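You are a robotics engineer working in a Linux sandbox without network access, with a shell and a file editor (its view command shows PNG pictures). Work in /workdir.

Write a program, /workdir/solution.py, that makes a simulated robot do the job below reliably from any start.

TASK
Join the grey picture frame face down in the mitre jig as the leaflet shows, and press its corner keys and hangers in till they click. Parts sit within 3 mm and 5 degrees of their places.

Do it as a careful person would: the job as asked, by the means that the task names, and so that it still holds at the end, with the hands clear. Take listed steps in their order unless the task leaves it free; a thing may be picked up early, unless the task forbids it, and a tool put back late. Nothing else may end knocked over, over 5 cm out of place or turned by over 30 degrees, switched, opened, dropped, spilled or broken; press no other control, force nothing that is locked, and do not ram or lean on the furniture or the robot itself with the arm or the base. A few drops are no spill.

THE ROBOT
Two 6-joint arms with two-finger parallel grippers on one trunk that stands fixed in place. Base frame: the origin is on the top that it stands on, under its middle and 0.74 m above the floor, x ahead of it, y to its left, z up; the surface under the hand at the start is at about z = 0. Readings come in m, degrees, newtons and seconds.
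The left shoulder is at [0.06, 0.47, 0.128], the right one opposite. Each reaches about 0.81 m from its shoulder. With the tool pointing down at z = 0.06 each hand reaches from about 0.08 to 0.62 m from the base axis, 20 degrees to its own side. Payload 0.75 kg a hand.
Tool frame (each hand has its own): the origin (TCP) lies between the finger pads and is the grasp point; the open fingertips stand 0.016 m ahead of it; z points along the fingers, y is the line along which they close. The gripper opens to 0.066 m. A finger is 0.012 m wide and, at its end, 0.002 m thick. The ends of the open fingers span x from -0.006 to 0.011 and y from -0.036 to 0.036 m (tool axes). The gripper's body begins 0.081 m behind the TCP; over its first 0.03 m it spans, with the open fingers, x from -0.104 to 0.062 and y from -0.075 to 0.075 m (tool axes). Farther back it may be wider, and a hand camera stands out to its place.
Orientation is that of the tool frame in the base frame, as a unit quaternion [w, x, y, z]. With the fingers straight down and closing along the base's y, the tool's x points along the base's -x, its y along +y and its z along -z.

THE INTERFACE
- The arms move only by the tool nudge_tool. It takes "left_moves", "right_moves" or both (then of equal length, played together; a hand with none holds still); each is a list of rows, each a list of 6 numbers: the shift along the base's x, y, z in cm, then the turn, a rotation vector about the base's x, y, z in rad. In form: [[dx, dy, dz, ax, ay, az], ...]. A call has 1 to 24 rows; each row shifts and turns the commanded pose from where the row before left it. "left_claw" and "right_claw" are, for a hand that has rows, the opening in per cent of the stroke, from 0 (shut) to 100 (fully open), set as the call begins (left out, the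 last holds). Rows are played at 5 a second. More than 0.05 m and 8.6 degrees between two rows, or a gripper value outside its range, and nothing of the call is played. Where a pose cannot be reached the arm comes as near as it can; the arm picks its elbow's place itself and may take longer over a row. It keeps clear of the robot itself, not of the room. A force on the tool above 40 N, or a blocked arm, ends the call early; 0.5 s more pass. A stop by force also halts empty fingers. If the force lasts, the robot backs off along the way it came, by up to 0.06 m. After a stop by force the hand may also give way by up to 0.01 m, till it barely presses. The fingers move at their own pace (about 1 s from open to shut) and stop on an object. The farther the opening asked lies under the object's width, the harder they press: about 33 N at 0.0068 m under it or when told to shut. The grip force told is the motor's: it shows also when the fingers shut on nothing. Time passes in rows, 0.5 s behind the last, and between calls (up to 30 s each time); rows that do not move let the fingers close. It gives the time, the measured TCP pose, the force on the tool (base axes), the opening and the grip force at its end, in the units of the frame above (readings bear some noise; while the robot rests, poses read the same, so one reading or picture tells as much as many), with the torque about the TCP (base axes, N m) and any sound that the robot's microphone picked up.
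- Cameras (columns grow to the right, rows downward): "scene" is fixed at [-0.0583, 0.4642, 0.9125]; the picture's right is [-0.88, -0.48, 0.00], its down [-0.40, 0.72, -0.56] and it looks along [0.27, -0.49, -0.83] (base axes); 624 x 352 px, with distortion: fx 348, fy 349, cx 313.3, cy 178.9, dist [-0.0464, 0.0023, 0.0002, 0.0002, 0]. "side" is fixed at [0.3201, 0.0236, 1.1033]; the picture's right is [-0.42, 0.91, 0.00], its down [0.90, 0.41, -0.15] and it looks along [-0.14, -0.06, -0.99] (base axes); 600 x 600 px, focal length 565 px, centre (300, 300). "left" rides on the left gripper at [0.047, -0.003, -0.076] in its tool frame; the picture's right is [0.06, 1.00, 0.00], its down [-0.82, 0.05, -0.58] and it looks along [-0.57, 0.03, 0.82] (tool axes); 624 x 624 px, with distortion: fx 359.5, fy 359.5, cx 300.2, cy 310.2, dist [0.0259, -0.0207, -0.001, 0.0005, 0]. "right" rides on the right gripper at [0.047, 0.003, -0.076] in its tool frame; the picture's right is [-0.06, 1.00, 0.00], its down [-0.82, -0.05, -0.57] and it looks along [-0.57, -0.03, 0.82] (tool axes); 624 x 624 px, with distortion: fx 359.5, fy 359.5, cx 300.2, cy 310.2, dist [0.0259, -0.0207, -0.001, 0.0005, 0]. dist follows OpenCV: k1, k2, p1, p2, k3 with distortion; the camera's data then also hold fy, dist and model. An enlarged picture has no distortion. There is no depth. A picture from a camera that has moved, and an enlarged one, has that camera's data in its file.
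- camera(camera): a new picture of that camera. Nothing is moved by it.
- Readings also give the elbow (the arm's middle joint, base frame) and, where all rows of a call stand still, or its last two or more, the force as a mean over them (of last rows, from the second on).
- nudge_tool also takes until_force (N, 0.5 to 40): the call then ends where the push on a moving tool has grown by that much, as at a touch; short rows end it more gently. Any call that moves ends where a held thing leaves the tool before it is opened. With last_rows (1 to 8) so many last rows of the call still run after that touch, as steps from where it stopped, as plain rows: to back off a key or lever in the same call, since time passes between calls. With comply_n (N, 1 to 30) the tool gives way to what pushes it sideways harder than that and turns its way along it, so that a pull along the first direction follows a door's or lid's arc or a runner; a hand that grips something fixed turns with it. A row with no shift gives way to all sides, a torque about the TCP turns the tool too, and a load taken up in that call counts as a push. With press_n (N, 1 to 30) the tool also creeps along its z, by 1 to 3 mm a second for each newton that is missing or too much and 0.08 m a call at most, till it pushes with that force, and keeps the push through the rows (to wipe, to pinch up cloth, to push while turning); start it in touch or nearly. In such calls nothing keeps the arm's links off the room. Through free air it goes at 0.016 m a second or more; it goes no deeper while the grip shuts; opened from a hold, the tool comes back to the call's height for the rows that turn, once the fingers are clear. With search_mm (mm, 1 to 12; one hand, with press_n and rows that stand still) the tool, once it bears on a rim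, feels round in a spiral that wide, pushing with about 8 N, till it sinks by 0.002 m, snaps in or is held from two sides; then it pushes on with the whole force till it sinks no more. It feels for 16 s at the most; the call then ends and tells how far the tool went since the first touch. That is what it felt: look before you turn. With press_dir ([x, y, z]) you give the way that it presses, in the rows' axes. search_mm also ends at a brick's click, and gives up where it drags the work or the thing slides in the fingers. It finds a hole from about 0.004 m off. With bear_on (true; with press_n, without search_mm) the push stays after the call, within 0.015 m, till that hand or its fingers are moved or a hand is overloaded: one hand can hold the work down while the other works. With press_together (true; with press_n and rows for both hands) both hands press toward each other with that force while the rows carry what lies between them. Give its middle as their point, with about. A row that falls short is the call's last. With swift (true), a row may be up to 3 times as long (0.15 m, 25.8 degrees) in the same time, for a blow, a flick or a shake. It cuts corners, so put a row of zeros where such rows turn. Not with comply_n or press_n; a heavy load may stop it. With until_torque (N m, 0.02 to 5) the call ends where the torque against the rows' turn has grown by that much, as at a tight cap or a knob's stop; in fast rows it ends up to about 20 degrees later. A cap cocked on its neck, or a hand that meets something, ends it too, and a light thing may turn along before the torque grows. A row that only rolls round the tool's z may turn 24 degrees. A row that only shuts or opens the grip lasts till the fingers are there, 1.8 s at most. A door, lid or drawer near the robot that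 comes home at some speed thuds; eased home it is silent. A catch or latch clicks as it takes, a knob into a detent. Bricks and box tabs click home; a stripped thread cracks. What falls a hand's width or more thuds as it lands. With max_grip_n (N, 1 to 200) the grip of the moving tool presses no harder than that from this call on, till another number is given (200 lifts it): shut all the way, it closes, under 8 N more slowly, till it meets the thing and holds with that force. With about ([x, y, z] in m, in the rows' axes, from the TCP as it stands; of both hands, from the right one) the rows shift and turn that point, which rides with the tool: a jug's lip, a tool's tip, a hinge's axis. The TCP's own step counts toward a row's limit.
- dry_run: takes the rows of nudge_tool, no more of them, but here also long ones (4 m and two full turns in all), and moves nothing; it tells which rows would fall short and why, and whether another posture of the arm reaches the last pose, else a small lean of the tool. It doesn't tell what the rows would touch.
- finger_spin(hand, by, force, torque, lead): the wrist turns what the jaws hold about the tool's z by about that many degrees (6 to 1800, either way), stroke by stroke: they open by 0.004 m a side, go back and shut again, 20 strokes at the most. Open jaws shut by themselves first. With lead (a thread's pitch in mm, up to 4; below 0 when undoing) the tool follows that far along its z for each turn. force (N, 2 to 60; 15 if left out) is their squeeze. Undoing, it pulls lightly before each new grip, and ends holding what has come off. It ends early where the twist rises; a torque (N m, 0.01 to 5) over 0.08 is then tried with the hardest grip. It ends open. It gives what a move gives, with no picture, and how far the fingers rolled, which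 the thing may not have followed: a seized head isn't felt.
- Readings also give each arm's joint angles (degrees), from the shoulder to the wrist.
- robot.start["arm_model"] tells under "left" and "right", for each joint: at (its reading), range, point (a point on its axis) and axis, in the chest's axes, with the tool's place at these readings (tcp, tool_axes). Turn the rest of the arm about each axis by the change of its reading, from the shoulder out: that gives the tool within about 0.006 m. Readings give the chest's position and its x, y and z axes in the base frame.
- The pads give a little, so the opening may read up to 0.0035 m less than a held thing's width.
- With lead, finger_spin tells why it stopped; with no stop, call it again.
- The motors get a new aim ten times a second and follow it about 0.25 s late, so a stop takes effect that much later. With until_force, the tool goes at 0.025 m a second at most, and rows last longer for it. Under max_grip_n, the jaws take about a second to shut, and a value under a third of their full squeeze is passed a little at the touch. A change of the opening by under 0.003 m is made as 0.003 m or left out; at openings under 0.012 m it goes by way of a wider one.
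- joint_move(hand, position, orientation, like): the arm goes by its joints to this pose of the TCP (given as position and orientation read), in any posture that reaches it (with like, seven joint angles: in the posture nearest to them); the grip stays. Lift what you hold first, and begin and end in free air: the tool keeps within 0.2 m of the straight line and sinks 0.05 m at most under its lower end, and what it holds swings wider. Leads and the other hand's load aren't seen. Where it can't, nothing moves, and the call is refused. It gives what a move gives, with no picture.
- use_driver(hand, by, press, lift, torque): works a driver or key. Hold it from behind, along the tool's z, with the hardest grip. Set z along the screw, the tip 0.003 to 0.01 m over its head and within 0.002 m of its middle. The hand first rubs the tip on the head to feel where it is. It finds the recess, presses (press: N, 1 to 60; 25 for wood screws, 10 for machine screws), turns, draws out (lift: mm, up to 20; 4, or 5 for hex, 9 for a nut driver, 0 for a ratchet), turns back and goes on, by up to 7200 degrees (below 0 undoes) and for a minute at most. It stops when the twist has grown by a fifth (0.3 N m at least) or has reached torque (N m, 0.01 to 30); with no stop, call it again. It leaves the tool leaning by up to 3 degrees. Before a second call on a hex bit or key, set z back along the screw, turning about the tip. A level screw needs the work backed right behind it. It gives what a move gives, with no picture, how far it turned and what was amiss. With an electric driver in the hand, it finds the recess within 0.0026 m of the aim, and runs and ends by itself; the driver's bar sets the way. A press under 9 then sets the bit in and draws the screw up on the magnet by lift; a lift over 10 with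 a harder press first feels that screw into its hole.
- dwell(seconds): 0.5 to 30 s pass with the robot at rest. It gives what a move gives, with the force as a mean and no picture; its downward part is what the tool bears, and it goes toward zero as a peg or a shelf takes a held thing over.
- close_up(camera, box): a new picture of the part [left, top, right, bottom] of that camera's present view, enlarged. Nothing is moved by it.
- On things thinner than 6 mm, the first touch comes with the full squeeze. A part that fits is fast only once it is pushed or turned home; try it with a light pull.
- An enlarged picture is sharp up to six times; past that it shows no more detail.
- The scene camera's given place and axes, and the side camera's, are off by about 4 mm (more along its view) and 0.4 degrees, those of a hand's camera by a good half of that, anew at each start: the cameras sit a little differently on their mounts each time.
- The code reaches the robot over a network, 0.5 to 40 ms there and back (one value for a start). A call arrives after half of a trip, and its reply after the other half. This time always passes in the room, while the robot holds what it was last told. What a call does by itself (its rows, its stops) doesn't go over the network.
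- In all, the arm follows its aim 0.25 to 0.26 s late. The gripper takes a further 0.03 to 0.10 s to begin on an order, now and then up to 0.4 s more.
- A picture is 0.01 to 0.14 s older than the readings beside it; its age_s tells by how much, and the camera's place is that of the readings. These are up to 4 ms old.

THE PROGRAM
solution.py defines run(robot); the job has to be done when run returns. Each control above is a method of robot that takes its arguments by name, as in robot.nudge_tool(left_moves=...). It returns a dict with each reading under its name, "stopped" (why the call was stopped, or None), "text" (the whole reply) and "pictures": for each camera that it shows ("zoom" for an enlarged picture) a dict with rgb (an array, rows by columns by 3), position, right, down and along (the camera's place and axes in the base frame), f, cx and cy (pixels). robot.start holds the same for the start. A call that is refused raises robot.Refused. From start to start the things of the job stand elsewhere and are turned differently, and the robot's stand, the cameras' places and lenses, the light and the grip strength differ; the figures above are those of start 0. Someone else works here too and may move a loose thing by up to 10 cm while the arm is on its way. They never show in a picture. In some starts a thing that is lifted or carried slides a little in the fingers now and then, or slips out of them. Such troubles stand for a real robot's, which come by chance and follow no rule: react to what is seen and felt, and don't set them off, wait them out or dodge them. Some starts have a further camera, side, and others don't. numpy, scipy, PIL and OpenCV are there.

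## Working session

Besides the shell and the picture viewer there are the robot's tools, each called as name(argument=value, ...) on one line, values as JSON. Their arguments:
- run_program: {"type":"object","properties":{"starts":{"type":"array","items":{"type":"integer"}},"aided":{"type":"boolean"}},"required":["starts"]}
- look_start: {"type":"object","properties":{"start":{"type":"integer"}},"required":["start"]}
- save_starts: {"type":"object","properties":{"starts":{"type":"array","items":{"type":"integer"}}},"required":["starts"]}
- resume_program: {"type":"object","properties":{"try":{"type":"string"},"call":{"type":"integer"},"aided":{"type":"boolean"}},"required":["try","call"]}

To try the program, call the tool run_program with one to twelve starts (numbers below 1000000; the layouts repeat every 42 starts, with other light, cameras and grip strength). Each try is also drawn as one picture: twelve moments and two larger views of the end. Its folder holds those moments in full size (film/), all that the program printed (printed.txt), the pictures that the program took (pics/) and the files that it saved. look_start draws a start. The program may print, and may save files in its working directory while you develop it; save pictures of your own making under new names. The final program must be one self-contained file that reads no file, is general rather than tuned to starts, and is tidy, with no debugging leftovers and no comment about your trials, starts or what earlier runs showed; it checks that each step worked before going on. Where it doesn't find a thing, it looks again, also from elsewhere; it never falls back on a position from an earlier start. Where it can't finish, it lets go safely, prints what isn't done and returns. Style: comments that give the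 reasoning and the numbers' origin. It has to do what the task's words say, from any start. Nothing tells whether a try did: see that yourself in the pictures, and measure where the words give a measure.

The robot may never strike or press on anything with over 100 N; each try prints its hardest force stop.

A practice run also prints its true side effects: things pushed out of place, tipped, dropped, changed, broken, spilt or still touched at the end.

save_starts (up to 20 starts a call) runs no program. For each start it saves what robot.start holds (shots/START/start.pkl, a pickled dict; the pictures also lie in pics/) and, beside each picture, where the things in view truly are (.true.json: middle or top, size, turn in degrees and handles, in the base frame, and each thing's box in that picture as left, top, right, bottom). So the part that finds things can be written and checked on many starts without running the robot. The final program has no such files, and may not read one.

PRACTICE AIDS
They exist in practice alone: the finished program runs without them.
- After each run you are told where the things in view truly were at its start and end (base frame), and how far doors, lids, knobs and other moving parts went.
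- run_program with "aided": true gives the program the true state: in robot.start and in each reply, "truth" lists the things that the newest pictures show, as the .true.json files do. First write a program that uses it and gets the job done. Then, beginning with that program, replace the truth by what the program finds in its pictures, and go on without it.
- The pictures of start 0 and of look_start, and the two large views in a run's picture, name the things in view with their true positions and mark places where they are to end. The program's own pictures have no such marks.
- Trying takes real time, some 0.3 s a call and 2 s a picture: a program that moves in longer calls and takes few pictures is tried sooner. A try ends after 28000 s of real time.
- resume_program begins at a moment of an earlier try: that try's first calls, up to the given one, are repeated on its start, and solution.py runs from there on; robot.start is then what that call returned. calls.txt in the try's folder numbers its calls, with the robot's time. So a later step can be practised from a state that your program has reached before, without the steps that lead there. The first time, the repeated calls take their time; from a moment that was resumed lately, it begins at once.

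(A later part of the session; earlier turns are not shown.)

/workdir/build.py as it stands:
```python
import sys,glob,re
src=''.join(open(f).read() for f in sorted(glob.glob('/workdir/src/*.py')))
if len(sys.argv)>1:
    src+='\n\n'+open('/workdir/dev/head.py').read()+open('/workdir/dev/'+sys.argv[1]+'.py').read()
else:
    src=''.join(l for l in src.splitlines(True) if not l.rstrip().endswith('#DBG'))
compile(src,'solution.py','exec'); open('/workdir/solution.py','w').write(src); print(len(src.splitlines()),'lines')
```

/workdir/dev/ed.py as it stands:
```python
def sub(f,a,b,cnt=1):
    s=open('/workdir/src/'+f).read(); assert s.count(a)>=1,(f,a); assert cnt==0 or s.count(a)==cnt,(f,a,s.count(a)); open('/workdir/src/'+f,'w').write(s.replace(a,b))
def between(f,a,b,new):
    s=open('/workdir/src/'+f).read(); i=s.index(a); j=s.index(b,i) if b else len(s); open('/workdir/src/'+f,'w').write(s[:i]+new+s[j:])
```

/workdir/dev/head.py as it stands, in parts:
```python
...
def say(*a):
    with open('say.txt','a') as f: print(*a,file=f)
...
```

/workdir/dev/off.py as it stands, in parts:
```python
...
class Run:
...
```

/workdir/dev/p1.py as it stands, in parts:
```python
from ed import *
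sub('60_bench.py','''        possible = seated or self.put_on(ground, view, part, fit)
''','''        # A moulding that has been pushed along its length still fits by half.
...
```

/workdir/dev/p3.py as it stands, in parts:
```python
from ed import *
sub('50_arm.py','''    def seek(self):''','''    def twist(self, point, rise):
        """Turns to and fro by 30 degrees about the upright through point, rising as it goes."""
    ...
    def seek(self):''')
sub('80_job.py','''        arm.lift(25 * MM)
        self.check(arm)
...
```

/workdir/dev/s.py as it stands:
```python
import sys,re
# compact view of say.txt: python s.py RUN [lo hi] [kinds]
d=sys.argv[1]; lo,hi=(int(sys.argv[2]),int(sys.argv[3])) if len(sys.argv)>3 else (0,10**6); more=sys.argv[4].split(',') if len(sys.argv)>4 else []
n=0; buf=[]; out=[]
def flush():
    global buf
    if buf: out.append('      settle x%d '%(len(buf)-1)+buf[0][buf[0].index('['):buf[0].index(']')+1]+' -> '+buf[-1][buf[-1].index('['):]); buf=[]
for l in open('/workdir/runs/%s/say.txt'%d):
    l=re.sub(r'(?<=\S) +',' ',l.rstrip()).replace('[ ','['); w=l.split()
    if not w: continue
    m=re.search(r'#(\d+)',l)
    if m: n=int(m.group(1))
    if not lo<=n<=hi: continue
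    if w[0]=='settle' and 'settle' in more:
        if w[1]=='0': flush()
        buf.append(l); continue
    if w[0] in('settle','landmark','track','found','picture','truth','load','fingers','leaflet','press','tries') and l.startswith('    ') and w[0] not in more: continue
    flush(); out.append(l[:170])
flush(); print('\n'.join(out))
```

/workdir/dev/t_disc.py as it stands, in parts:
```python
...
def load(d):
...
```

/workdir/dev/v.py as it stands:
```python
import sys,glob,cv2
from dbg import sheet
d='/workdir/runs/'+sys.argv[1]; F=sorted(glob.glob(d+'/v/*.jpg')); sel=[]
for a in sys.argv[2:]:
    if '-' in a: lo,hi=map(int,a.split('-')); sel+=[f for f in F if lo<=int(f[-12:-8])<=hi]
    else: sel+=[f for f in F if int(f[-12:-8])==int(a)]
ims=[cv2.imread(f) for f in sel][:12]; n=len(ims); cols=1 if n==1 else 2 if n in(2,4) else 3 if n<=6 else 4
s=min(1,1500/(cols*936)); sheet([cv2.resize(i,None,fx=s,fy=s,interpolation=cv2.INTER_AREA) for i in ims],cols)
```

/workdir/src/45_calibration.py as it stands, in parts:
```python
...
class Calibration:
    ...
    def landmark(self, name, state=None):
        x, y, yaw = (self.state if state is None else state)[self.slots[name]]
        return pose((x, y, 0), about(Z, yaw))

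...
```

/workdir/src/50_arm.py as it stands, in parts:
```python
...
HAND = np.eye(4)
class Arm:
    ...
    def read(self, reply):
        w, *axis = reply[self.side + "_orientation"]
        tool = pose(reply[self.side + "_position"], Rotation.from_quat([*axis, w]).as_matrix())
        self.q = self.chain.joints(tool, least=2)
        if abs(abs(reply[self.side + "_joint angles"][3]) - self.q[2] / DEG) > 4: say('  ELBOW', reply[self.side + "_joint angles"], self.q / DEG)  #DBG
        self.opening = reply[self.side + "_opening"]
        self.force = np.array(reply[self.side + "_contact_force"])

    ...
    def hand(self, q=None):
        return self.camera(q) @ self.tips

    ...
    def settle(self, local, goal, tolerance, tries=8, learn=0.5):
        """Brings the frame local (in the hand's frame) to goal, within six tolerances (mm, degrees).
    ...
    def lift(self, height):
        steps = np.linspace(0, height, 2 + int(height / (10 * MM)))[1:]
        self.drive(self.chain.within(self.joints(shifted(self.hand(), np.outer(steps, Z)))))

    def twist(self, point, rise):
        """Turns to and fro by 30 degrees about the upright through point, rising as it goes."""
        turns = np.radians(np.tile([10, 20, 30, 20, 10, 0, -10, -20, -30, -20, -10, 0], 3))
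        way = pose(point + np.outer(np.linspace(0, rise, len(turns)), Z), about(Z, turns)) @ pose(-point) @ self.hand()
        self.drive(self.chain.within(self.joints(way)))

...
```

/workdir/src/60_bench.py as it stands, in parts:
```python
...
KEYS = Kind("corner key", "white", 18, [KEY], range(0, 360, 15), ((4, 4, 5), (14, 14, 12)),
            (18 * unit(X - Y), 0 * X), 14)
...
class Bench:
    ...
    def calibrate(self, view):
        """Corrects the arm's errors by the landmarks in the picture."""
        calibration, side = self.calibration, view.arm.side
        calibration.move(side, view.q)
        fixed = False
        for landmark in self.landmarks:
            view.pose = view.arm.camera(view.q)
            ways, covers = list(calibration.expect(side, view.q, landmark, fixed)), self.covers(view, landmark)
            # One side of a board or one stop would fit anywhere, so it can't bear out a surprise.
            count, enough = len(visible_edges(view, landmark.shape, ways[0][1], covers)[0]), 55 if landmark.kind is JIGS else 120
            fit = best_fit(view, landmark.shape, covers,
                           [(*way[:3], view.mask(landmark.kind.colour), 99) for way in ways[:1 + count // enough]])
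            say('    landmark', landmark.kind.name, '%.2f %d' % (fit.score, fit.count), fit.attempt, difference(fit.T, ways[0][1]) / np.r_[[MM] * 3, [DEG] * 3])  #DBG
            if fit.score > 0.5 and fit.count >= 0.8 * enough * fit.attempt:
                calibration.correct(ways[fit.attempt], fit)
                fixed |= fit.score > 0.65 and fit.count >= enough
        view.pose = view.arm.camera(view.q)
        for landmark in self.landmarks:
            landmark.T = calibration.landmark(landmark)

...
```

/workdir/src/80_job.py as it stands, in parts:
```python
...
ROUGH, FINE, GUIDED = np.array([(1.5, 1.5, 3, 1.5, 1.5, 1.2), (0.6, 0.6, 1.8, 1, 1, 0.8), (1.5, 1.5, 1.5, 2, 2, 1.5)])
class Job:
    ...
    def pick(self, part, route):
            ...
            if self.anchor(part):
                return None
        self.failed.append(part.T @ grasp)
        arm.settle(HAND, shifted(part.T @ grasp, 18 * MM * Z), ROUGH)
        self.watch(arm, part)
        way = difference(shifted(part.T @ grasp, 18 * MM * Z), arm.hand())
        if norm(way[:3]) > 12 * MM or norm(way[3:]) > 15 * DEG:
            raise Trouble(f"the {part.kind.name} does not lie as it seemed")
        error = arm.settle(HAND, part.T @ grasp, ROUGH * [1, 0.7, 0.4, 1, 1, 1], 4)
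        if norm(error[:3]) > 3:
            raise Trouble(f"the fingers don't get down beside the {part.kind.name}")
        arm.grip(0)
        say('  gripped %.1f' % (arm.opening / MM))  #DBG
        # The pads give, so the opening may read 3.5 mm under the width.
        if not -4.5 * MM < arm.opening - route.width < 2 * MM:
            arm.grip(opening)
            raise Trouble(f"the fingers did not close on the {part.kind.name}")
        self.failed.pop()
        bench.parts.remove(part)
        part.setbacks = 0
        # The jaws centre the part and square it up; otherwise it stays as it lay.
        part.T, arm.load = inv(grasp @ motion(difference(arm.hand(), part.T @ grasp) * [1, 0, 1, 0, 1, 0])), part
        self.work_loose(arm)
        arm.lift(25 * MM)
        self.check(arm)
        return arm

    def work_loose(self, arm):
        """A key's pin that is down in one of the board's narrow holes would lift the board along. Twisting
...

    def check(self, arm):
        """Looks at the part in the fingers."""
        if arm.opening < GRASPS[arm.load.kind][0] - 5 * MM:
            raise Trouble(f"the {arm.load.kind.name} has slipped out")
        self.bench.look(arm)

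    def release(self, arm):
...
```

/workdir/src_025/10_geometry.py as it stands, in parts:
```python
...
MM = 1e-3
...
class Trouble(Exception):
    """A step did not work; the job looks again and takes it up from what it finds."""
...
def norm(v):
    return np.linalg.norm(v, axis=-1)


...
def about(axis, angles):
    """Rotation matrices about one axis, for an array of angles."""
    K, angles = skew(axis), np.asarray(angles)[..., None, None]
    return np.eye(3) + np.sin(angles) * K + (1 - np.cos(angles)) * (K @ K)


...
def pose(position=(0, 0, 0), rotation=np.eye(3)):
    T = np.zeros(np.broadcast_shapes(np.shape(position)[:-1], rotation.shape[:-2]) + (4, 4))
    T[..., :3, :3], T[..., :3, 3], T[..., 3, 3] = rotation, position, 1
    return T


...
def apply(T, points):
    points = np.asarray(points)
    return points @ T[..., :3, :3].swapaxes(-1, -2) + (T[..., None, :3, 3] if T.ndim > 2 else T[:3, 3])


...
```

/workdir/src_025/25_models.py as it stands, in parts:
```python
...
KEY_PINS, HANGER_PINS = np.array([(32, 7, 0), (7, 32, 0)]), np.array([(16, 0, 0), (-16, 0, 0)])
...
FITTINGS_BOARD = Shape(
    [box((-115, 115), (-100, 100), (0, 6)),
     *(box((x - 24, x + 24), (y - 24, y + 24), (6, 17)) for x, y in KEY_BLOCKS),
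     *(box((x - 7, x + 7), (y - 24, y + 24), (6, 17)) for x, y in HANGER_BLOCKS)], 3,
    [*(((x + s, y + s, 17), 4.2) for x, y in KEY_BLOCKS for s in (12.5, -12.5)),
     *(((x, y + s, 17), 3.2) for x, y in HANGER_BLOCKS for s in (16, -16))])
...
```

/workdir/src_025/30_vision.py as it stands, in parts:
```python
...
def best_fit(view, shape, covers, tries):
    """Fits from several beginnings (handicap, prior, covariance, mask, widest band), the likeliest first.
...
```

```bash
cd /workdir; python dev/s.py 028_start2 28 60 truth,picture,load,landmark | grep -v "0.00 0 0" | cut -c1-170 | head -60; cd dev; python v.py 028_start2 30-60
```

```text
    picture #32 right tips [389.7 -253.6 22.3]
      truth bridge hanger [376.0 -197.0 11.0] 18.0 90 err [0.9 0.6 -0.1] dyaw -0.0 tilt 91.5
      truth LOAD corner key [386.0 -268.0 20.0] 130.0 0 err [2.1 -0.5 -1.0] dyaw 1.0 tilt 0.3
    load 0.94 60 [-0.0 -0.1 -0.0 -0.4 0.1 0.0]
    landmark board 0.76 152 0 [-0.5 -0.1 -0.4 -0.0 -0.1 -0.2]
    picture #37 right tips [389.4 -253.8 24.7]
      truth bridge hanger [376.0 -197.0 11.0] 18.0 90 err [0.7 0.3 -0.4] dyaw -0.2 tilt 91.2
      truth LOAD corner key [386.0 -269.0 22.0] 130.0 1 err [1.9 0.4 -0.6] dyaw 0.9 tilt 0.2
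    load 0.92 60 [0.1 0.1 0.0 0.2 -0.2 -0.1]
    landmark board 0.76 163 0 [-0.6 0.0 -0.1 -0.0 -0.1 -0.0]
    picture #42 right tips [389.6 -252.6 29.6]
      truth bridge hanger [375.0 -197.0 11.0] 18.0 90 err [1.6 0.5 -0.3] dyaw -0.1 tilt 90.7
      truth LOAD corner key [386.0 -268.0 27.0] 130.0 1 err [2.1 0.5 -0.5] dyaw 0.9 tilt 0.5
    load 0.93 60 [-0.0 -0.0 0.0 -0.2 0.1 0.0]
    landmark board 0.77 164 0 [-0.3 -0.1 -0.2 -0.1 -0.0 -0.0]
    picture #47 right tips [388.9 -252.1 30.3]
      truth bridge hanger [375.0 -197.0 11.0] 18.0 90 err [1.7 0.4 -0.3] dyaw -0.1 tilt 90.5
      truth LOAD corner key [385.0 -267.0 28.0] 130.0 1 err [2.3 0.1 -0.8] dyaw 0.5 tilt 0.4
    load 0.92 60 [0.0 0.0 -0.0 0.1 -0.0 -0.0]
    landmark board 0.80 164 0 [-0.1 -0.0 -0.0 -0.1 0.1 0.0]
    picture #52 right tips [389.4 -251.2 31.2]
      truth bridge hanger [375.0 -197.0 11.0] 18.0 90 err [1.9 0.5 -0.1] dyaw 0.1 tilt 90.4
      truth LOAD corner key [385.0 -266.0 29.0] 130.0 1 err [2.8 -0.0 -0.9] dyaw 0.4 tilt 0.5
    load 0.92 60 [0.0 0.0 -0.0 0.1 -0.0 -0.0]
    landmark board 0.80 163 0 [-0.1 0.1 -0.1 -0.1 0.0 0.0]
    picture #57 right tips [389.5 -250.7 31.3]
      truth bridge hanger [375.0 -197.0 11.0] 18.0 90 err [1.9 0.6 -0.2] dyaw 0.0 tilt 90.4
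      truth LOAD corner key [385.0 -266.0 29.0] 130.0 1 err [2.8 0.5 -0.8] dyaw 0.5 tilt 0.7
    load 0.86 60 [-0.1 -0.0 -0.1 0.1 0.4 0.2]
    landmark board 0.83 218 0 [-0.3 0.1 -0.0 -0.1 0.1 -0.1]
    picture #59 right tips [389.6 -251.1 55.1]
      truth LOAD corner key [386.0 -266.0 53.0] 130.0 1 err [2.0 -0.2 -1.2] dyaw 0.6 tilt 0.9
[('plain long moulding', [0.32, 0.345, 0.016], 0), ('plain short moulding', [0.33, 0.5, 0.016], 6), ('drilled long moulding', [0.32, 0.405, 0.016], 0), ('drilled short mo
```

View /workdir/dev/m.png

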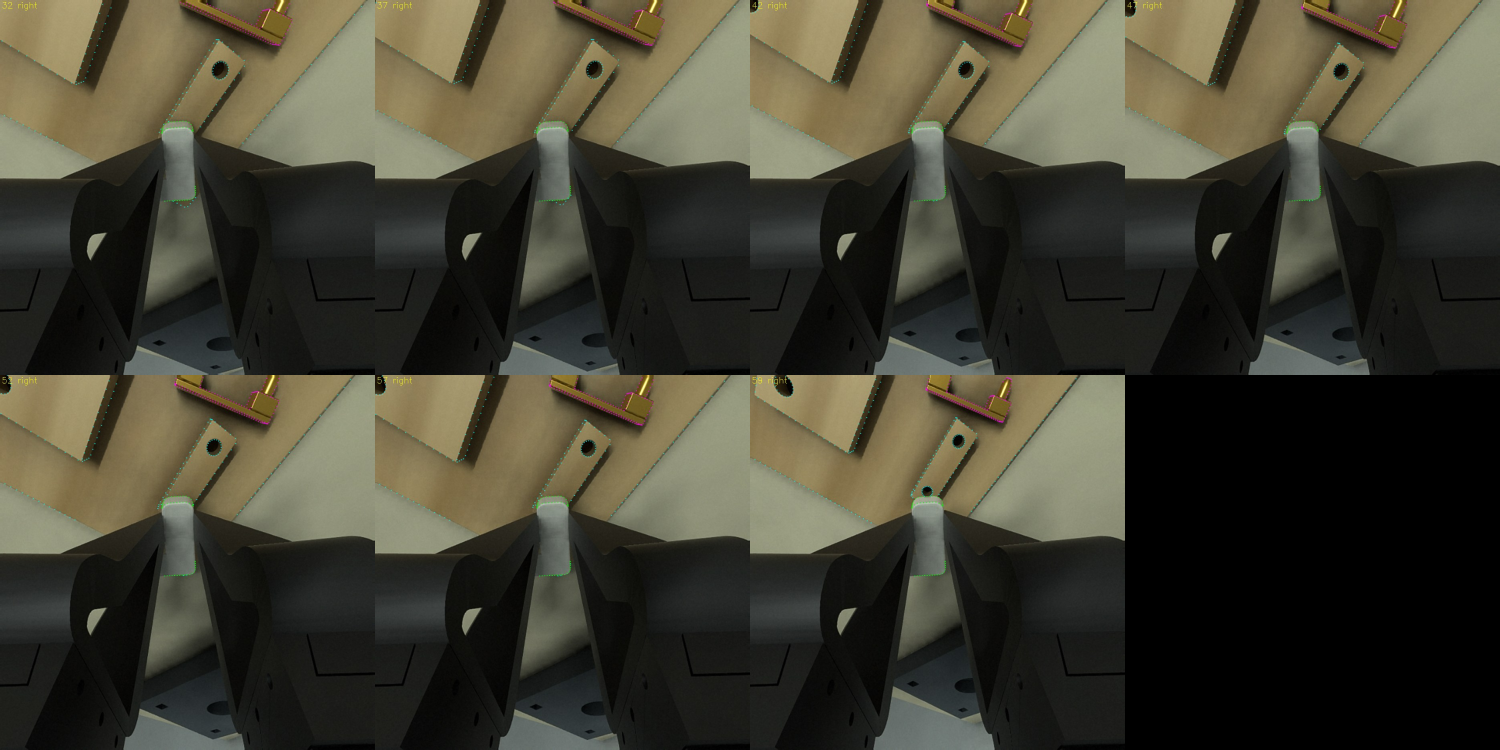

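```bash
cd /workdir/dev; cat > p4.py <<'E'
from ed import *
between('80_job.py','''        self.work_loose(arm)
''','''    def check(self, arm):''','''        self.draw_out(arm)
        return arm

    def draw_out(self, arm):
        """Lifts the part clear. A key's pin that sticks in one of the board's four narrow holes would lift the
        board along; twisting takes up the friction, so that the board's own weight draws it off."""
        start = arm.hand()
        stuck = [(board, pin) for board in self.bench.landmarks if board.shape is FITTINGS_BOARD and arm.load.kind is KEYS
                 for pin in apply(start @ arm.load.T, KEY_PINS * MM)
                 if norm((apply(board.T, board.shape.holes[-4:]) - pin) * [1, 1, 0.5]).min() < 4 * MM]
        for _ in range(3):
            if stuck:
                say('  twist')  #DBG
                arm.twist(stuck[0][1], 12 * MM)
            arm.lift(25 * MM)
            self.check(arm)
            if not stuck or stuck[0][0].fit.score > 0.5 or stuck[0][0].fit.count < 50:
                return
            arm.settle(HAND, start, ROUGH, 2)
        self.release(arm)
        raise Trouble("a corner key sticks in the board")

''')
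sub('50_arm.py','''-20, -10, 0], 3))''','''-20, -10, 0], 9))''')
sub('50_arm.py','''Turns to and fro by 30 degrees about the upright through point, rising as it goes.''','''Turns to and fro nine times about the upright through point, rising as it goes.''')
sub('60_bench.py','''            fit = best_fit(view, landmark.shape, covers,
                           [(*way[:3]''','''            fit = landmark.fit = best_fit(view, landmark.shape, covers,
                           [(*way[:3]''')
E
python p4.py; cd ..; python build.py e_job; cp -r src src_028
```

```text
1890 lines
```

run_program(starts=[2,18,20,21,22,23,24,25], aided=true)

```text
start 2: the program ran to its end; ended at 594 s after 340 calls; force stops 0; side effects: none; picture: runs/029_start2/film.png
truly, at the start (base frame, m): plain long moulding middle [0.32, 0.345, 0.016], turned 0.0 degrees; plain short moulding middle [0.33, 0.5, 0.016], turned 151.0 degrees; drilled long moulding middle [0.32, 0.405, 0.016], turned 0.0 degrees; drilled short moulding middle [0.371, 0.262, 0.016], turned -4.0 degrees; corner key middle [0.221, -0.328, 0.009], turned 179.0 degrees; corner key middle [0.235, -0.243, 0.017], turned -86.0 degrees; corner key middle [0.308, -0.143, 0.017], turned -86.0 degrees; corner key middle [0.387, -0.269, 0.018], turned 130.0 degrees; bridge hanger middle [0.423, -0.128, 0.009], turned -16.0 degrees; bridge hanger middle [0.376, -0.197, 0.011], turned 18.0 degrees; fittings board middle [0.305, -0.201, 0.009], turned -86.0 degrees; moulding board middle [0.32, 0.375, 0.003], turned -90.0 degrees; mitre jig middle [0.29, 0.07, 0.014], turned -90.0 degrees; joining leaflet middle [0.581, 0.072, 0.133], turned -89.0 degrees; lantern plinth middle [0.562, -0.404, 0.012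], turned -101.0 degrees
truly, at the end (base frame, m): plain long moulding middle [0.214, 0.071, 0.024], turned -90.0 degrees; plain short moulding middle [0.29, -0.035, 0.024], turned 0.0 degrees; drilled long moulding middle [0.367, 0.071, 0.024], turned 90.0 degrees; drilled short moulding middle [0.29, 0.177, 0.024], turned -180.0 degrees; corner key middle [0.357, 0.167, 0.034], turned 179.0 degrees; corner key middle [0.223, 0.168, 0.035], turned -91.0 degrees; corner key middle [0.357, -0.026, 0.034], turned 90.0 degrees; corner key middle [0.224, -0.026, 0.035], turned 1.0 degrees; bridge hanger middle [0.37, 0.071, 0.035], turned 90.0 degrees; bridge hanger middle [0.29, 0.18, 0.035], turned 180.0 degrees; moulding board middle [0.32, 0.375, 0.003], turned -90.0 degrees; lantern plinth middle [0.562, -0.404, 0.012], turned -101.0 degrees; fittings board middle [0.305, -0.203, 0.009], turned -86.0 degrees
Setback: the moulding is not where it was
The frame is joined; all keys and hangers are in.

start 18: the program ran to its end; ended at 634 s after 386 calls; force stops 1, the hardest at 40 N; side effects: none; picture: runs/029_start18/film.png
truly, at the start (base frame, m): plain long moulding middle [0.286, 0.251, 0.016], turned -10.0 degrees; plain short moulding middle [0.282, 0.395, 0.016], turned 169.0 degrees; drilled long moulding middle [0.297, 0.31, 0.016], turned -10.0 degrees; drilled short moulding middle [0.276, 0.192, 0.016], turned -10.0 degrees; corner key middle [0.447, -0.311, 0.009], turned -86.0 degrees; corner key middle [0.257, -0.223, 0.017], turned -70.0 degrees; corner key middle [0.369, -0.436, 0.009], turned 108.0 degrees; corner key middle [0.322, -0.21, 0.012], turned 77.0 degrees; bridge hanger middle [0.304, -0.29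, 0.011], turned 161.0 degrees; bridge hanger middle [0.242, -0.294, 0.011], turned 165.0 degrees; mitre jig middle [0.29, -0.03, 0.014], turned -90.0 degrees; joining leaflet middle [0.576, -0.022, 0.133], turned -93.0 degrees; fittings board middle [0.31, -0.31, 0.009], turned -90.0 degrees; moulding board middle [0.292, 0.281, 0.003], turned -100.0 degrees; lantern plinth middle [0.543, -0.486, 0.012], turned -99.0 degrees
truly, at the end (base frame, m): plain long moulding middle [0.214, -0.03, 0.024], turned -90.0 degrees; plain short moulding middle [0.29, -0.136, 0.024], turned 0.0 degrees; drilled long moulding middle [0.366, -0.031, 0.024], turned 90.0 degrees; drilled short moulding middle [0.289, 0.076, 0.024], turned 180.0 degrees; corner key middle [0.356, 0.066, 0.035], turned -179.0 degrees; corner key middle [0.223, 0.066, 0.034], turned -90.0 degrees; corner key middle [0.224, -0.127, 0.035], turned -1.0 degrees; corner key middle [0.357, -0.127, 0.034], turned 91.0 degrees; bridge hanger middle [0.369, -0.031, 0.035], turned 91.0 degrees; bridge hanger middle [0.289, 0.079, 0.035], turned 0.0 degrees; fittings board middle [0.308, -0.31, 0.009], turned -90.0 degrees; moulding board middle [0.292, 0.281, 0.003], turned -100.0 degrees; lantern plinth middle [0.543, -0.486, 0.012], turned -99.0 degrees
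Setback: the corner key is not where it was
Setback: the corner key is not where it was
Setback: the corner key is not where it was
The frame is joined; all keys and hangers are in.

start 20: the program ran to its end; ended at 607 s after 382 calls; force stops 1, the hardest at 40 N; side effects: none; picture: runs/029_start20/film.png
truly, at the start (base frame, m): plain long moulding middle [0.282, 0.245, 0.016], turned 2.0 degrees; plain short moulding middle [0.278, 0.365, 0.016], turned 2.0 degrees; drilled long moulding middle [0.28, 0.305, 0.016], turned 2.0 degrees; drilled short moulding middle [0.284, 0.185, 0.016], turned 2.0 degrees; corner key middle [0.24, -0.276, 0.018], turned 12.0 degrees; corner key middle [0.238, -0.347, 0.017], turned -90.0 degrees; corner key middle [0.416, -0.361, 0.015], turned 92.0 degrees; corner key middle [0.441, -0.257, 0.009], turned 122.0 degrees; bridge hanger middle [0.344, -0.409, 0.009], turned 41.0 degrees; bridge hanger middle [0.275, -0.463, 0.005], turned -12.0 degrees; mitre jig middle [0.29, -0.03, 0.014], turned -90.0 degrees; joining leaflet middle [0.578, -0.012, 0.133], turned -89.0 degrees; fittings board middle [0.31, -0.31, 0.009], turned -90.0 degrees; moulding board middle [0.281, 0.275, 0.003], turned -88.0 degrees
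truly, at the end (base frame, m): plain long moulding middle [0.215, -0.029, 0.024], turned -90.0 degrees; plain short moulding middle [0.291, -0.136, 0.024], turned 0.0 degrees; drilled long moulding middle [0.367, -0.029, 0.024], turned 90.0 degrees; drilled short moulding middle [0.29, 0.076, 0.024], turned -180.0 degrees; corner key middle [0.357, 0.067, 0.034], turned -179.0 degrees; corner key middle [0.224, -0.126, 0.035], turned 0.0 degrees; corner key middle [0.224, 0.067, 0.034], turned -89.0 degrees; corner key middle [0.357, -0.126, 0.034], turned 91.0 degrees; bridge hanger middle [0.29, 0.079, 0.035], turned -180.0 degrees; bridge hanger middle [0.37, -0.029, 0.035], turned 91.0 degrees; fittings board middle [0.309, -0.31, 0.009], turned -90.0 degrees; moulding board middle [0.281, 0.275, 0.003], turned -88.0 degrees; lantern plinth middle [0.571, -0.528, 0.012], turned -70.0 degrees
Setback: the hanger is not where it was
Setback: the right arm was stopped in row 4 (right hand): the force on the tool passed its limit at 40 N (the readings are from after the stop); the commanded pose is now the measured one
The frame is joined; all keys and hangers are in.

start 21: the program ran to its end; ended at 550 s after 330 calls; force stops 0; side effects: none; picture: runs/029_start21/film.png
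truly, at the start (base frame, m): plain long moulding middle [0.289, 0.229, 0.016], turned 1.0 degrees; plain short moulding middle [0.424, 0.399, 0.013], turned -47.0 degrees; drilled long moulding middle [0.288, 0.289, 0.016], turned 1.0 degrees; drilled short moulding middle [0.316, 0.162, 0.016], turned 0.0 degrees; corner key middle [0.224, -0.415, 0.012], turned 167.0 degrees; corner key middle [0.334, -0.431, 0.009], turned 168.0 degrees; corner key middle [0.302, -0.286, 0.016], turned -176.0 degrees; corner key middle [0.445, -0.333, 0.012], turned -131.0 degrees; bridge hanger middle [0.284, -0.205, 0.009], turned 69.0 degrees; bridge hanger middle [0.356, -0.279, 0.011], turned -93.0 degrees; mitre jig middle [0.29, -0.03, 0.014], turned -90.0 degrees; joining leaflet middle [0.562, -0.066, 0.133], turned -88.0 degrees; fittings board middle [0.31, -0.31, 0.009], turned -90.0 degrees; moulding board middle [0.288, 0.259, 0.003], turned -89.0 degrees
truly, at the end (base frame, m): plain long moulding middle [0.214, -0.03, 0.024], turned -90.0 degrees; plain short moulding middle [0.29, -0.136, 0.024], turned 0.0 degrees; drilled long moulding middle [0.367, -0.031, 0.024], turned 90.0 degrees; drilled short moulding middle [0.291, 0.076, 0.024], turned -180.0 degrees; corner key middle [0.357, 0.066, 0.034], turned -180.0 degrees; corner key middle [0.357, -0.127, 0.035], turned 91.0 degrees; corner key middle [0.224, -0.127, 0.035], turned 0.0 degrees; corner key middle [0.224, 0.066, 0.034], turned -91.0 degrees; bridge hanger middle [0.37, -0.031, 0.035], turned 90.0 degrees; bridge hanger middle [0.291, 0.079, 0.035], turned 1.0 degrees; fittings board middle [0.31, -0.31, 0.009], turned -90.0 degrees; moulding board middle [0.288, 0.259, 0.003], turned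 -89.0 degrees; lantern plinth middle [0.596, -0.534, 0.012], turned -98.0 degrees
Setback: the hanger is not where it was
The frame is joined; all keys and hangers are in.

start 22: the program ran to its end; ended at 572 s after 345 calls; force stops 0; side effects: none; picture: runs/029_start22/film.png
truly, at the start (base frame, m): plain long moulding middle [0.363, 0.226, 0.016], turned -1.0 degrees; plain short moulding middle [0.278, 0.399, 0.015], turned -131.0 degrees; drilled long moulding middle [0.314, 0.292, 0.016], turned 1.0 degrees; drilled short moulding middle [0.316, 0.172, 0.016], turned 1.0 degrees; corner key middle [0.243, -0.424, 0.012], turned 107.0 degrees; corner key middle [0.197, -0.228, 0.012], turned 179.0 degrees; corner key middle [0.318, -0.252, 0.017], turned -90.0 degrees; corner key middle [0.41, -0.306, 0.015], turned 171.0 degrees; bridge hanger middle [0.392, -0.217, 0.011], turned -27.0 degrees; bridge hanger middle [0.422, -0.424, 0.009], turned 103.0 degrees; mitre jig middle [0.29, -0.03, 0.014], turned -90.0 degrees; joining leaflet middle [0.576, -0.041, 0.133], turned -93.0 degrees; moulding board middle [0.314, 0.262, 0.003], turned -89.0 degrees; fittings board middle [0.31, -0.31, 0.009], turned -90.0 degrees
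truly, at the end (base frame, m): plain long moulding middle [0.215, -0.029, 0.024], turned -90.0 degrees; plain short moulding middle [0.29, -0.136, 0.024], turned 0.0 degrees; drilled long moulding middle [0.366, -0.029, 0.024], turned 90.0 degrees; drilled short moulding middle [0.291, 0.077, 0.024], turned -180.0 degrees; corner key middle [0.224, 0.067, 0.034], turned -90.0 degrees; corner key middle [0.357, -0.125, 0.035], turned 91.0 degrees; corner key middle [0.224, -0.126, 0.034], turned 0.0 degrees; corner key middle [0.357, 0.067, 0.034], turned -179.0 degrees; bridge hanger middle [0.369, -0.029, 0.035], turned 91.0 degrees; bridge hanger middle [0.291, 0.08, 0.035], turned -180.0 degrees; fittings board middle [0.31, -0.31, 0.009], turned -90.0 degrees; moulding board middle [0.314, 0.262, 0.003], turned -89.0 degrees; lantern plinth middle [0.599, -0.525, 0.012], turned -101.0 degrees
Setback: the hanger is not where it was
The frame is joined; all keys and hangers are in.

start 23: the program ran to its end; ended at 578 s after 373 calls; force stops 0; side effects: none; picture: runs/029_start23/film.png
truly, at the start (base frame, m): plain long moulding middle [0.29, 0.236, 0.016], turned -3.0 degrees; plain short moulding middle [0.312, 0.388, 0.016], turned -145.0 degrees; drilled long moulding middle [0.293, 0.296, 0.016], turned -3.0 degrees; drilled short moulding middle [0.287, 0.176, 0.016], turned -3.0 degrees; corner key middle [0.178, -0.285, 0.012], turned 23.0 degrees; corner key middle [0.261, -0.3, 0.015], turned 167.0 degrees; corner key middle [0.353, -0.383, 0.015], turned 106.0 degrees; corner key middle [0.441, -0.334, 0.009], turned -174.0 degrees; bridge hanger middle [0.408, -0.422, 0.005], turned 44.0 degrees; bridge hanger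 middle [0.286, -0.385, 0.011], turned 165.0 degrees; mitre jig middle [0.29, -0.03, 0.014], turned -90.0 degrees; fittings board middle [0.303, -0.307, 0.009], turned -93.0 degrees; joining leaflet middle [0.58, -0.011, 0.133], turned -91.0 degrees; moulding board middle [0.291, 0.266, 0.003], turned -93.0 degrees; lantern plinth middle [0.554, -0.513, 0.012], turned -61.0 degrees
truly, at the end (base frame, m): plain long moulding middle [0.214, -0.029, 0.024], turned -90.0 degrees; plain short moulding middle [0.29, -0.136, 0.024], turned 0.0 degrees; drilled long moulding middle [0.367, -0.029, 0.024], turned 90.0 degrees; drilled short moulding middle [0.291, 0.076, 0.024], turned 180.0 degrees; corner key middle [0.223, 0.067, 0.035], turned -91.0 degrees; corner key middle [0.357, 0.067, 0.034], turned -179.0 degrees; corner key middle [0.357, -0.126, 0.034], turned 90.0 degrees; corner key middle [0.224, -0.126, 0.035], turned 1.0 degrees; bridge hanger middle [0.291, 0.079, 0.035], turned 180.0 degrees; bridge hanger middle [0.37, -0.029, 0.035], turned 89.0 degrees; fittings board middle [0.302, -0.307, 0.009], turned -93.0 degrees; moulding board middle [0.291, 0.266, 0.003], turned -93.0 degrees; lantern plinth middle [0.554, -0.513, 0.012], turned -61.0 degrees
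Setback: the far hanger is not in its holes
The frame is joined; all keys and hangers are in.

start 24: the program ran to its end; ended at 596 s after 376 calls; force stops 0; side effects: none; picture: runs/029_start24/film.png
truly, at the start (base frame, m): plain long moulding middle [0.309, 0.262, 0.016], turned -4.0 degrees; plain short moulding middle [0.276, 0.385, 0.016], turned -5.0 degrees; drilled long moulding middle [0.313, 0.321, 0.016], turned -4.0 degrees; drilled short moulding middle [0.32, 0.197, 0.016], turned 0.0 degrees; corner key middle [0.295, -0.216, 0.012], turned 9.0 degrees; corner key middle [0.236, -0.405, 0.015], turned -112.0 degrees; corner key middle [0.365, -0.41, 0.012], turned -142.0 degrees; corner key middle [0.425, -0.239, 0.009], turned -48.0 degrees; bridge hanger middle [0.423, -0.407, 0.005], turned 34.0 degrees; bridge hanger middle [0.311, -0.298, 0.011], turned -35.0 degrees; mitre jig middle [0.29, -0.03, 0.014], turned -90.0 degrees; joining leaflet middle [0.574, -0.038, 0.133], turned -90.0 degrees; moulding board middle [0.311, 0.292, 0.003], turned -94.0 degrees; fittings board middle [0.307, -0.312, 0.009], turned -87.0 degrees
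truly, at the end (base frame, m): plain long moulding middle [0.214, -0.03, 0.024], turned -90.0 degrees; plain short moulding middle [0.291, -0.136, 0.024], turned 0.0 degrees; drilled long moulding middle [0.367, -0.031, 0.024], turned 90.0 degrees; drilled short moulding middle [0.291, 0.076, 0.024], turned -180.0 degrees; corner key middle [0.357, 0.066, 0.034], turned -179.0 degrees; corner key middle [0.224, 0.066, 0.034], turned -90.0 degrees; corner key middle [0.224, -0.127, 0.034], turned 0.0 degrees; corner key middle [0.357, -0.127, 0.034], turned 91.0 degrees; bridge hanger middle [0.37, -0.031, 0.035], turned 90.0 degrees; bridge hanger middle [0.291, 0.079, 0.035], turned 0.0 degrees; fittings board middle [0.307, -0.313, 0.009], turned -87.0 degrees; moulding board middle [0.311, 0.292, 0.003], turned -94.0 degrees; lantern plinth middle [0.582, -0.486, 0.012], turned -80.0 degrees
Setback: the corner key is not where it was
The frame is joined; all keys and hangers are in.

start 25: the program ran to its end; ended at 517 s after 316 calls; force stops 0; side effects: none; picture: runs/029_start25/film.png
truly, at the start (base frame, m): plain long moulding middle [0.299, 0.262, 0.016], turned -9.0 degrees; plain short moulding middle [0.318, 0.38, 0.016], turned -9.0 degrees; drilled long moulding middle [0.309, 0.321, 0.016], turned -9.0 degrees; drilled short moulding middle [0.29, 0.203, 0.016], turned -9.0 degrees; corner key middle [0.251, -0.374, 0.015], turned 42.0 degrees; corner key middle [0.347, -0.429, 0.009], turned 179.0 degrees; corner key middle [0.333, -0.251, 0.017], turned -91.0 degrees; corner key middle [0.227, -0.281, 0.016], turned 178.0 degrees; bridge hanger middle [0.39, -0.336, 0.011], turned -97.0 degrees; bridge hanger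 middle [0.405, -0.408, 0.011], turned 139.0 degrees; mitre jig middle [0.29, -0.03, 0.014], turned -90.0 degrees; fittings board middle [0.325, -0.308, 0.009], turned -91.0 degrees; joining leaflet middle [0.575, -0.03, 0.133], turned -90.0 degrees; moulding board middle [0.304, 0.292, 0.003], turned -99.0 degrees; lantern plinth middle [0.559, -0.491, 0.012], turned -78.0 degrees
truly, at the end (base frame, m): plain long moulding middle [0.214, -0.03, 0.024], turned -90.0 degrees; plain short moulding middle [0.291, -0.136, 0.024], turned 0.0 degrees; drilled long moulding middle [0.366, -0.03, 0.024], turned 90.0 degrees; drilled short moulding middle [0.29, 0.076, 0.024], turned 180.0 degrees; corner key middle [0.356, 0.067, 0.034], turned -179.0 degrees; corner key middle [0.223, 0.067, 0.034], turned -91.0 degrees; corner key middle [0.224, -0.127, 0.035], turned -1.0 degrees; corner key middle [0.357, -0.127, 0.035], turned 91.0 degrees; bridge hanger middle [0.369, -0.03, 0.035], turned 91.0 degrees; bridge hanger middle [0.29, 0.079, 0.035], turned 179.0 degrees; fittings board middle [0.328, -0.312, 0.009], turned -91.0 degrees; moulding board middle [0.304, 0.292, 0.003], turned -99.0 degrees; lantern plinth middle [0.559, -0.491, 0.012], turned -78.0 degrees
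Setback: the corner key is not where it was
The frame is joined; all keys and hangers are in.
```

```bash
cd /workdir; cat > dev/sum.py <<'E'
import glob,sys,re
for d in sorted(glob.glob('/workdir/runs/%s_*'%sys.argv[1]),key=lambda s:int(s.split('start')[-1])):
    t=open(d+'/say.txt').read()
    print(d.split('/')[-1],'snaps',t.count("'snap'"),'thud',t.count('thud'),'left tool',t.count('left the tool'),'twist',t.count('  twist'),'short',t.count('SHORT'),'elbow',t.count('ELBOW'),'picks',t.count('gripped'),'rest',t.count('to rest'),'press',len(re.findall(r'^  press',t,re.M)),'hunt',t.count('hunt'),'looks',t.count('picture #'),'force',t.count('passed its limit'))
E
python dev/sum.py 029; python dev/sum.py 027; python dev/s.py 029_start23 | grep -A22 -m1 "to far hanger" | cut -c1-170; python dev/s.py 029_start20 | grep -B8 -A6 "TROUBLE the right" | cut -c1-170
```

```text
029_start2 snaps 6 thud 0 left tool 0 twist 1 short 0 elbow 0 picks 11 rest 1 press 2 hunt 1 looks 89 force 0
029_start18 snaps 6 thud 0 left tool 0 twist 0 short 0 elbow 0 picks 14 rest 4 press 1 hunt 1 looks 109 force 1
029_start20 snaps 6 thud 0 left tool 0 twist 0 short 0 elbow 0 picks 12 rest 2 press 2 hunt 4 looks 103 force 2
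029_start21 snaps 6 thud 0 left tool 0 twist 0 short 0 elbow 0 picks 12 rest 2 press 1 hunt 1 looks 93 force 0
029_start22 snaps 6 thud 0 left tool 0 twist 0 short 0 elbow 0 picks 11 rest 1 press 3 hunt 2 looks 96 force 0
029_start23 snaps 6 thud 0 left tool 0 twist 0 short 0 elbow 0 picks 11 rest 1 press 3 hunt 1 looks 96 force 0
029_start24 snaps 6 thud 0 left tool 0 twist 0 short 0 elbow 0 picks 12 rest 2 press 2 hunt 4 looks 98 force 0
029_start25 snaps 6 thud 0 left tool 0 twist 0 short 0 elbow 0 picks 11 rest 1 press 1 hunt 1 looks 87 force 0
027_start14 snaps 6 thud 0 left tool 0 twist 0 short 0 elbow 0 picks 12 rest 2 press 1 hunt 3 looks 100 force 0
027_start15 snaps 6 thud 0 left tool 0 twist 0 short 0 elbow 0 picks 12 rest 2 press 1 hunt 1 looks 102 force 0
027_start16 snaps 6 thud 0 left tool 0 twist 0 short 0 elbow 0 picks 13 rest 3 press 1 hunt 1 looks 99 force 0
027_start17 snaps 6 thud 0 left tool 0 twist 0 short 0 elbow 0 picks 12 rest 2 press 2 hunt 1 looks 96 force 1
027_start18 snaps 0 thud 0 left tool 0 twist 0 short 0 elbow 0 picks 3 rest 1 press 0 hunt 28 looks 97 force 0
027_start19 snaps 6 thud 0 left tool 0 twist 0 short 0 elbow 0 picks 13 rest 3 press 4 hunt 1 looks 105 force 0
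  to far hanger [371.6 -25.2 34.0] [0.0 0.0 90.6] hand z [0.8 0.0 -0.6] x -0.8
  seek [-2.2 0.8 -3.4] [7.2 3.5 13.1] False
  inserted [1.2 1.9 3.0]
  confirm far hanger False False 0.62/0.52 [0.2 -0.0 1.0] False [0.9 1.8 3.0] 0.74
TROUBLE the far hanger is not in its holes
== stage #308 t=470 wall 718 ['far hanger', 'left hanger']
  hunt hanger [370.9 -27.3 32.7] 1
  pick hanger [370.9 -25.1 34.5] cost 1.4 1 136 0
== stage #312 t=481 wall 732 ['far hanger', 'left hanger']
  press far hanger right 3 0.4
      #321 {'heard': 'snap'} None
  confirm far hanger True False 0.67/0.86 [0.9 -0.6 1.7] True [0.6 3.4 12.7] 0.92
== stage #326 t=501 wall 759 ['left hanger']
  pick hanger [415.5 -418.6 4.3] cost 5.9 1 23 0
  pick hanger [415.5 -418.1 4.7] cost 8.9 1 39 0
  pick hanger [415.1 -418.0 5.3] cost 5.8 1 23 0
  gripped 41.1
  to left hanger [291.2 82.6 34.0] [-0.0 -0.0 -179.4] hand z [0.0 0.8 -0.6] x -0.8
  inserted [1.8 7.0 1.8]
      #366 {'heard': 'snap'} stopped in row 4 (right hand): it sank and bears again, or is held from two sides; the commanded pose is now the measured one
  seek [0.3 1.5 -2.2] [-0.8 -1.3 2.9] True
  inserted [0.0 0.9 2.7]
  confirm left hanger True False 0.84/0.45 [1.2 0.1 0.6] True [1.2 0.1 0.9] 0.85
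  seek [0.1 1.2 -2.6] [-2.0 -5.0 0.4] True
  inserted [2.3 0.7 1.2]
  confirm far hanger True False 0.83/0.66 [1.3 0.6 0.3] True [1.3 0.6 0.4] 0.83
== stage #341 t=536 wall 766 ['left hanger']
  pick hanger [346.3 -410.2 8.9] cost 7.6 1 17 0
  pick hanger [345.7 -409.5 10.7] cost 7.5 1 19 0
  pick hanger [346.3 -409.9 8.2] cost 7.5 1 15 0
      #350 {} stopped in row 4 (right hand): the force on the tool passed its limit at 40 N (the readings are from after the stop); the commanded pose is now the measured
TROUBLE the right arm was stopped in row 4 (right hand): the force on the tool passed its limit at 40 N (the readings are from after the stop); the commanded pose is now 
== stage #351 t=553 wall 789 ['left hanger']
  pick hanger [346.8 -410.1 8.7] cost 9.0 1 34 0
  pick hanger [346.2 -409.5 8.6] cost 7.8 1 16 0
  pick hanger [346.1 -409.1 8.4] cost 6.9 1 16 0
  gripped 41.1
  to left hanger [296.3 78.8 34.0] [0.0 0.0 179.6] hand z [0.0 0.6 -0.8] x 0.6
```

```bash
cd /workdir; awk '/picture #347/,/TROUBLE the right/' runs/029_start20/say.txt | grep -vE "landmark|tries|track|found" | cut -c1-170 | tail -14; cd dev; python - <<'E'
from off import *
r=Run('029_start20')
for n in range(346,353):
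    name,kw,d=r.L[n]
    if name=='nudge_tool': print(n,d['right_position'],d['right_contact_force'],d['right_joint angles'],np.round(np.sum(kw['right_moves'],0),3).tolist(),len(kw['right_moves']))
E
python v.py 029_start20 345-360
```

```text
    picture #347 right tips [ 350.2 -413.1   50.1]
      truth  bridge hanger [ 343.0 -409.0    9.0] 41.0 80 err [-2.3 -0.6 -0.3] dyaw -0.4 tilt 79.3
      settle 0 [-15.1  -4.9  16.0  -0.1  -0.1  -0.1] 0.0 [13.4 -2.5 -3.7]
      settle 1 [-0.4 -0.0 -0.4 -0.0  0.0  0.3] 0.3 [ 3.1 -0.9  4.4]
    picture #349 right tips [ 348.9 -412.9   27.2]
      truth  bridge hanger [ 343.0 -409.0    9.0] 41.0 80 err [-1.9 -1.0 -0.3] dyaw -0.6 tilt 90.7
      settle 0 [-13.6  -3.2  12.3  -0.5  11.6  -0.1] 0.0 [ 3.1 -0.9  4.4]
      #350 {} stopped in row 4 (right hand): the force on the tool passed its limit at 40 N (the readings are from after the stop); the commanded pose is now the measured
TROUBLE the right arm was stopped in row 4 (right hand): the force on the tool passed its limit at 40 N (the readings are from after the stop); the commanded pose is now 
346 [0.3551, -0.4225, 0.0604] [13.4, -2.5, -3.7] [-11.7, 17.7, 0.0, 113.1, 32.3, 84.7, 22.2] [0.15, -0.194, 0.614, 0.106, -0.182, 0.061] 4
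348 [0.3537, -0.4223, 0.038] [3.1, -0.9, 4.4] [-11.7, 20.3, 0.0, 114.4, 32.5, 81.2, 19.9] [-0.322, 0.027, -3.209, 0.007, 0.031, -0.001] 3
350 [0.3568, -0.4232, 0.0325] [3.9, -1.0, 3.9] [-13.4, 27.9, 0.0, 109.4, 35.0, 89.4, 18.8] [0.508, -0.232, -1.887, 0.16, 0.117, 0.036] 4
351 [0.3562, -0.4228, 0.0561] [1.8, -0.4, -8.6] [-13.4, 24.3, 0.0, 109.3, 35.0, 92.0, 20.8] [0.209, -0.012, 3.13, -0.003, -0.019, -0.001] 5
352 [0.3405, -0.4146, 0.0646] [12.3, -1.2, -0.6] [0.6, -2.2, 0.0, 127.5, 17.7, 59.4, -106.8] [-1.814, 0.912, 0.376, 0.13, -1.643, 2.058] 24
```

View /workdir/dev/m.png

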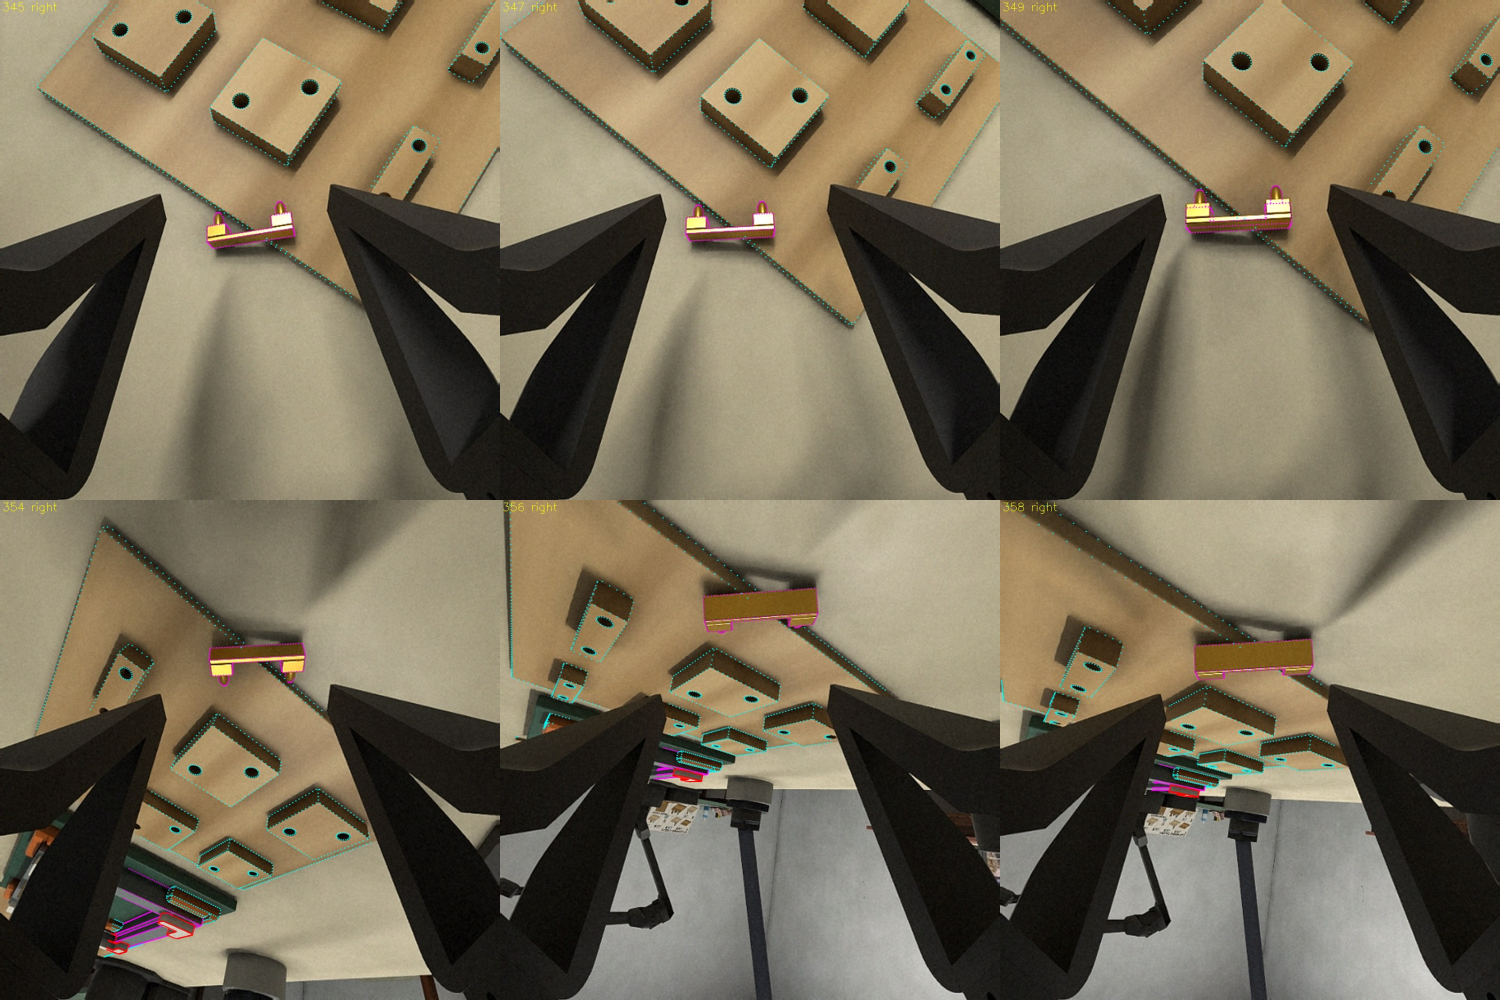

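```bash
cd /workdir/dev; cat > p5.py <<'E'
from ed import *
sub('80_job.py','''        error = arm.settle(HAND, part.T @ grasp, ROUGH * [1, 0.7, 0.4, 1, 1, 1], 4)
''','''        # The hand keeps the lean for which there is known to be room.
        error = arm.settle(HAND, part.T @ grasp @ pose(rotation=about(Y, -way[4])), ROUGH * [1, 0.7, 0.4, 1, 1, 1], 4)
''')
E
python p5.py; cd ..; python build.py e_job
```

```text
1891 lines
```

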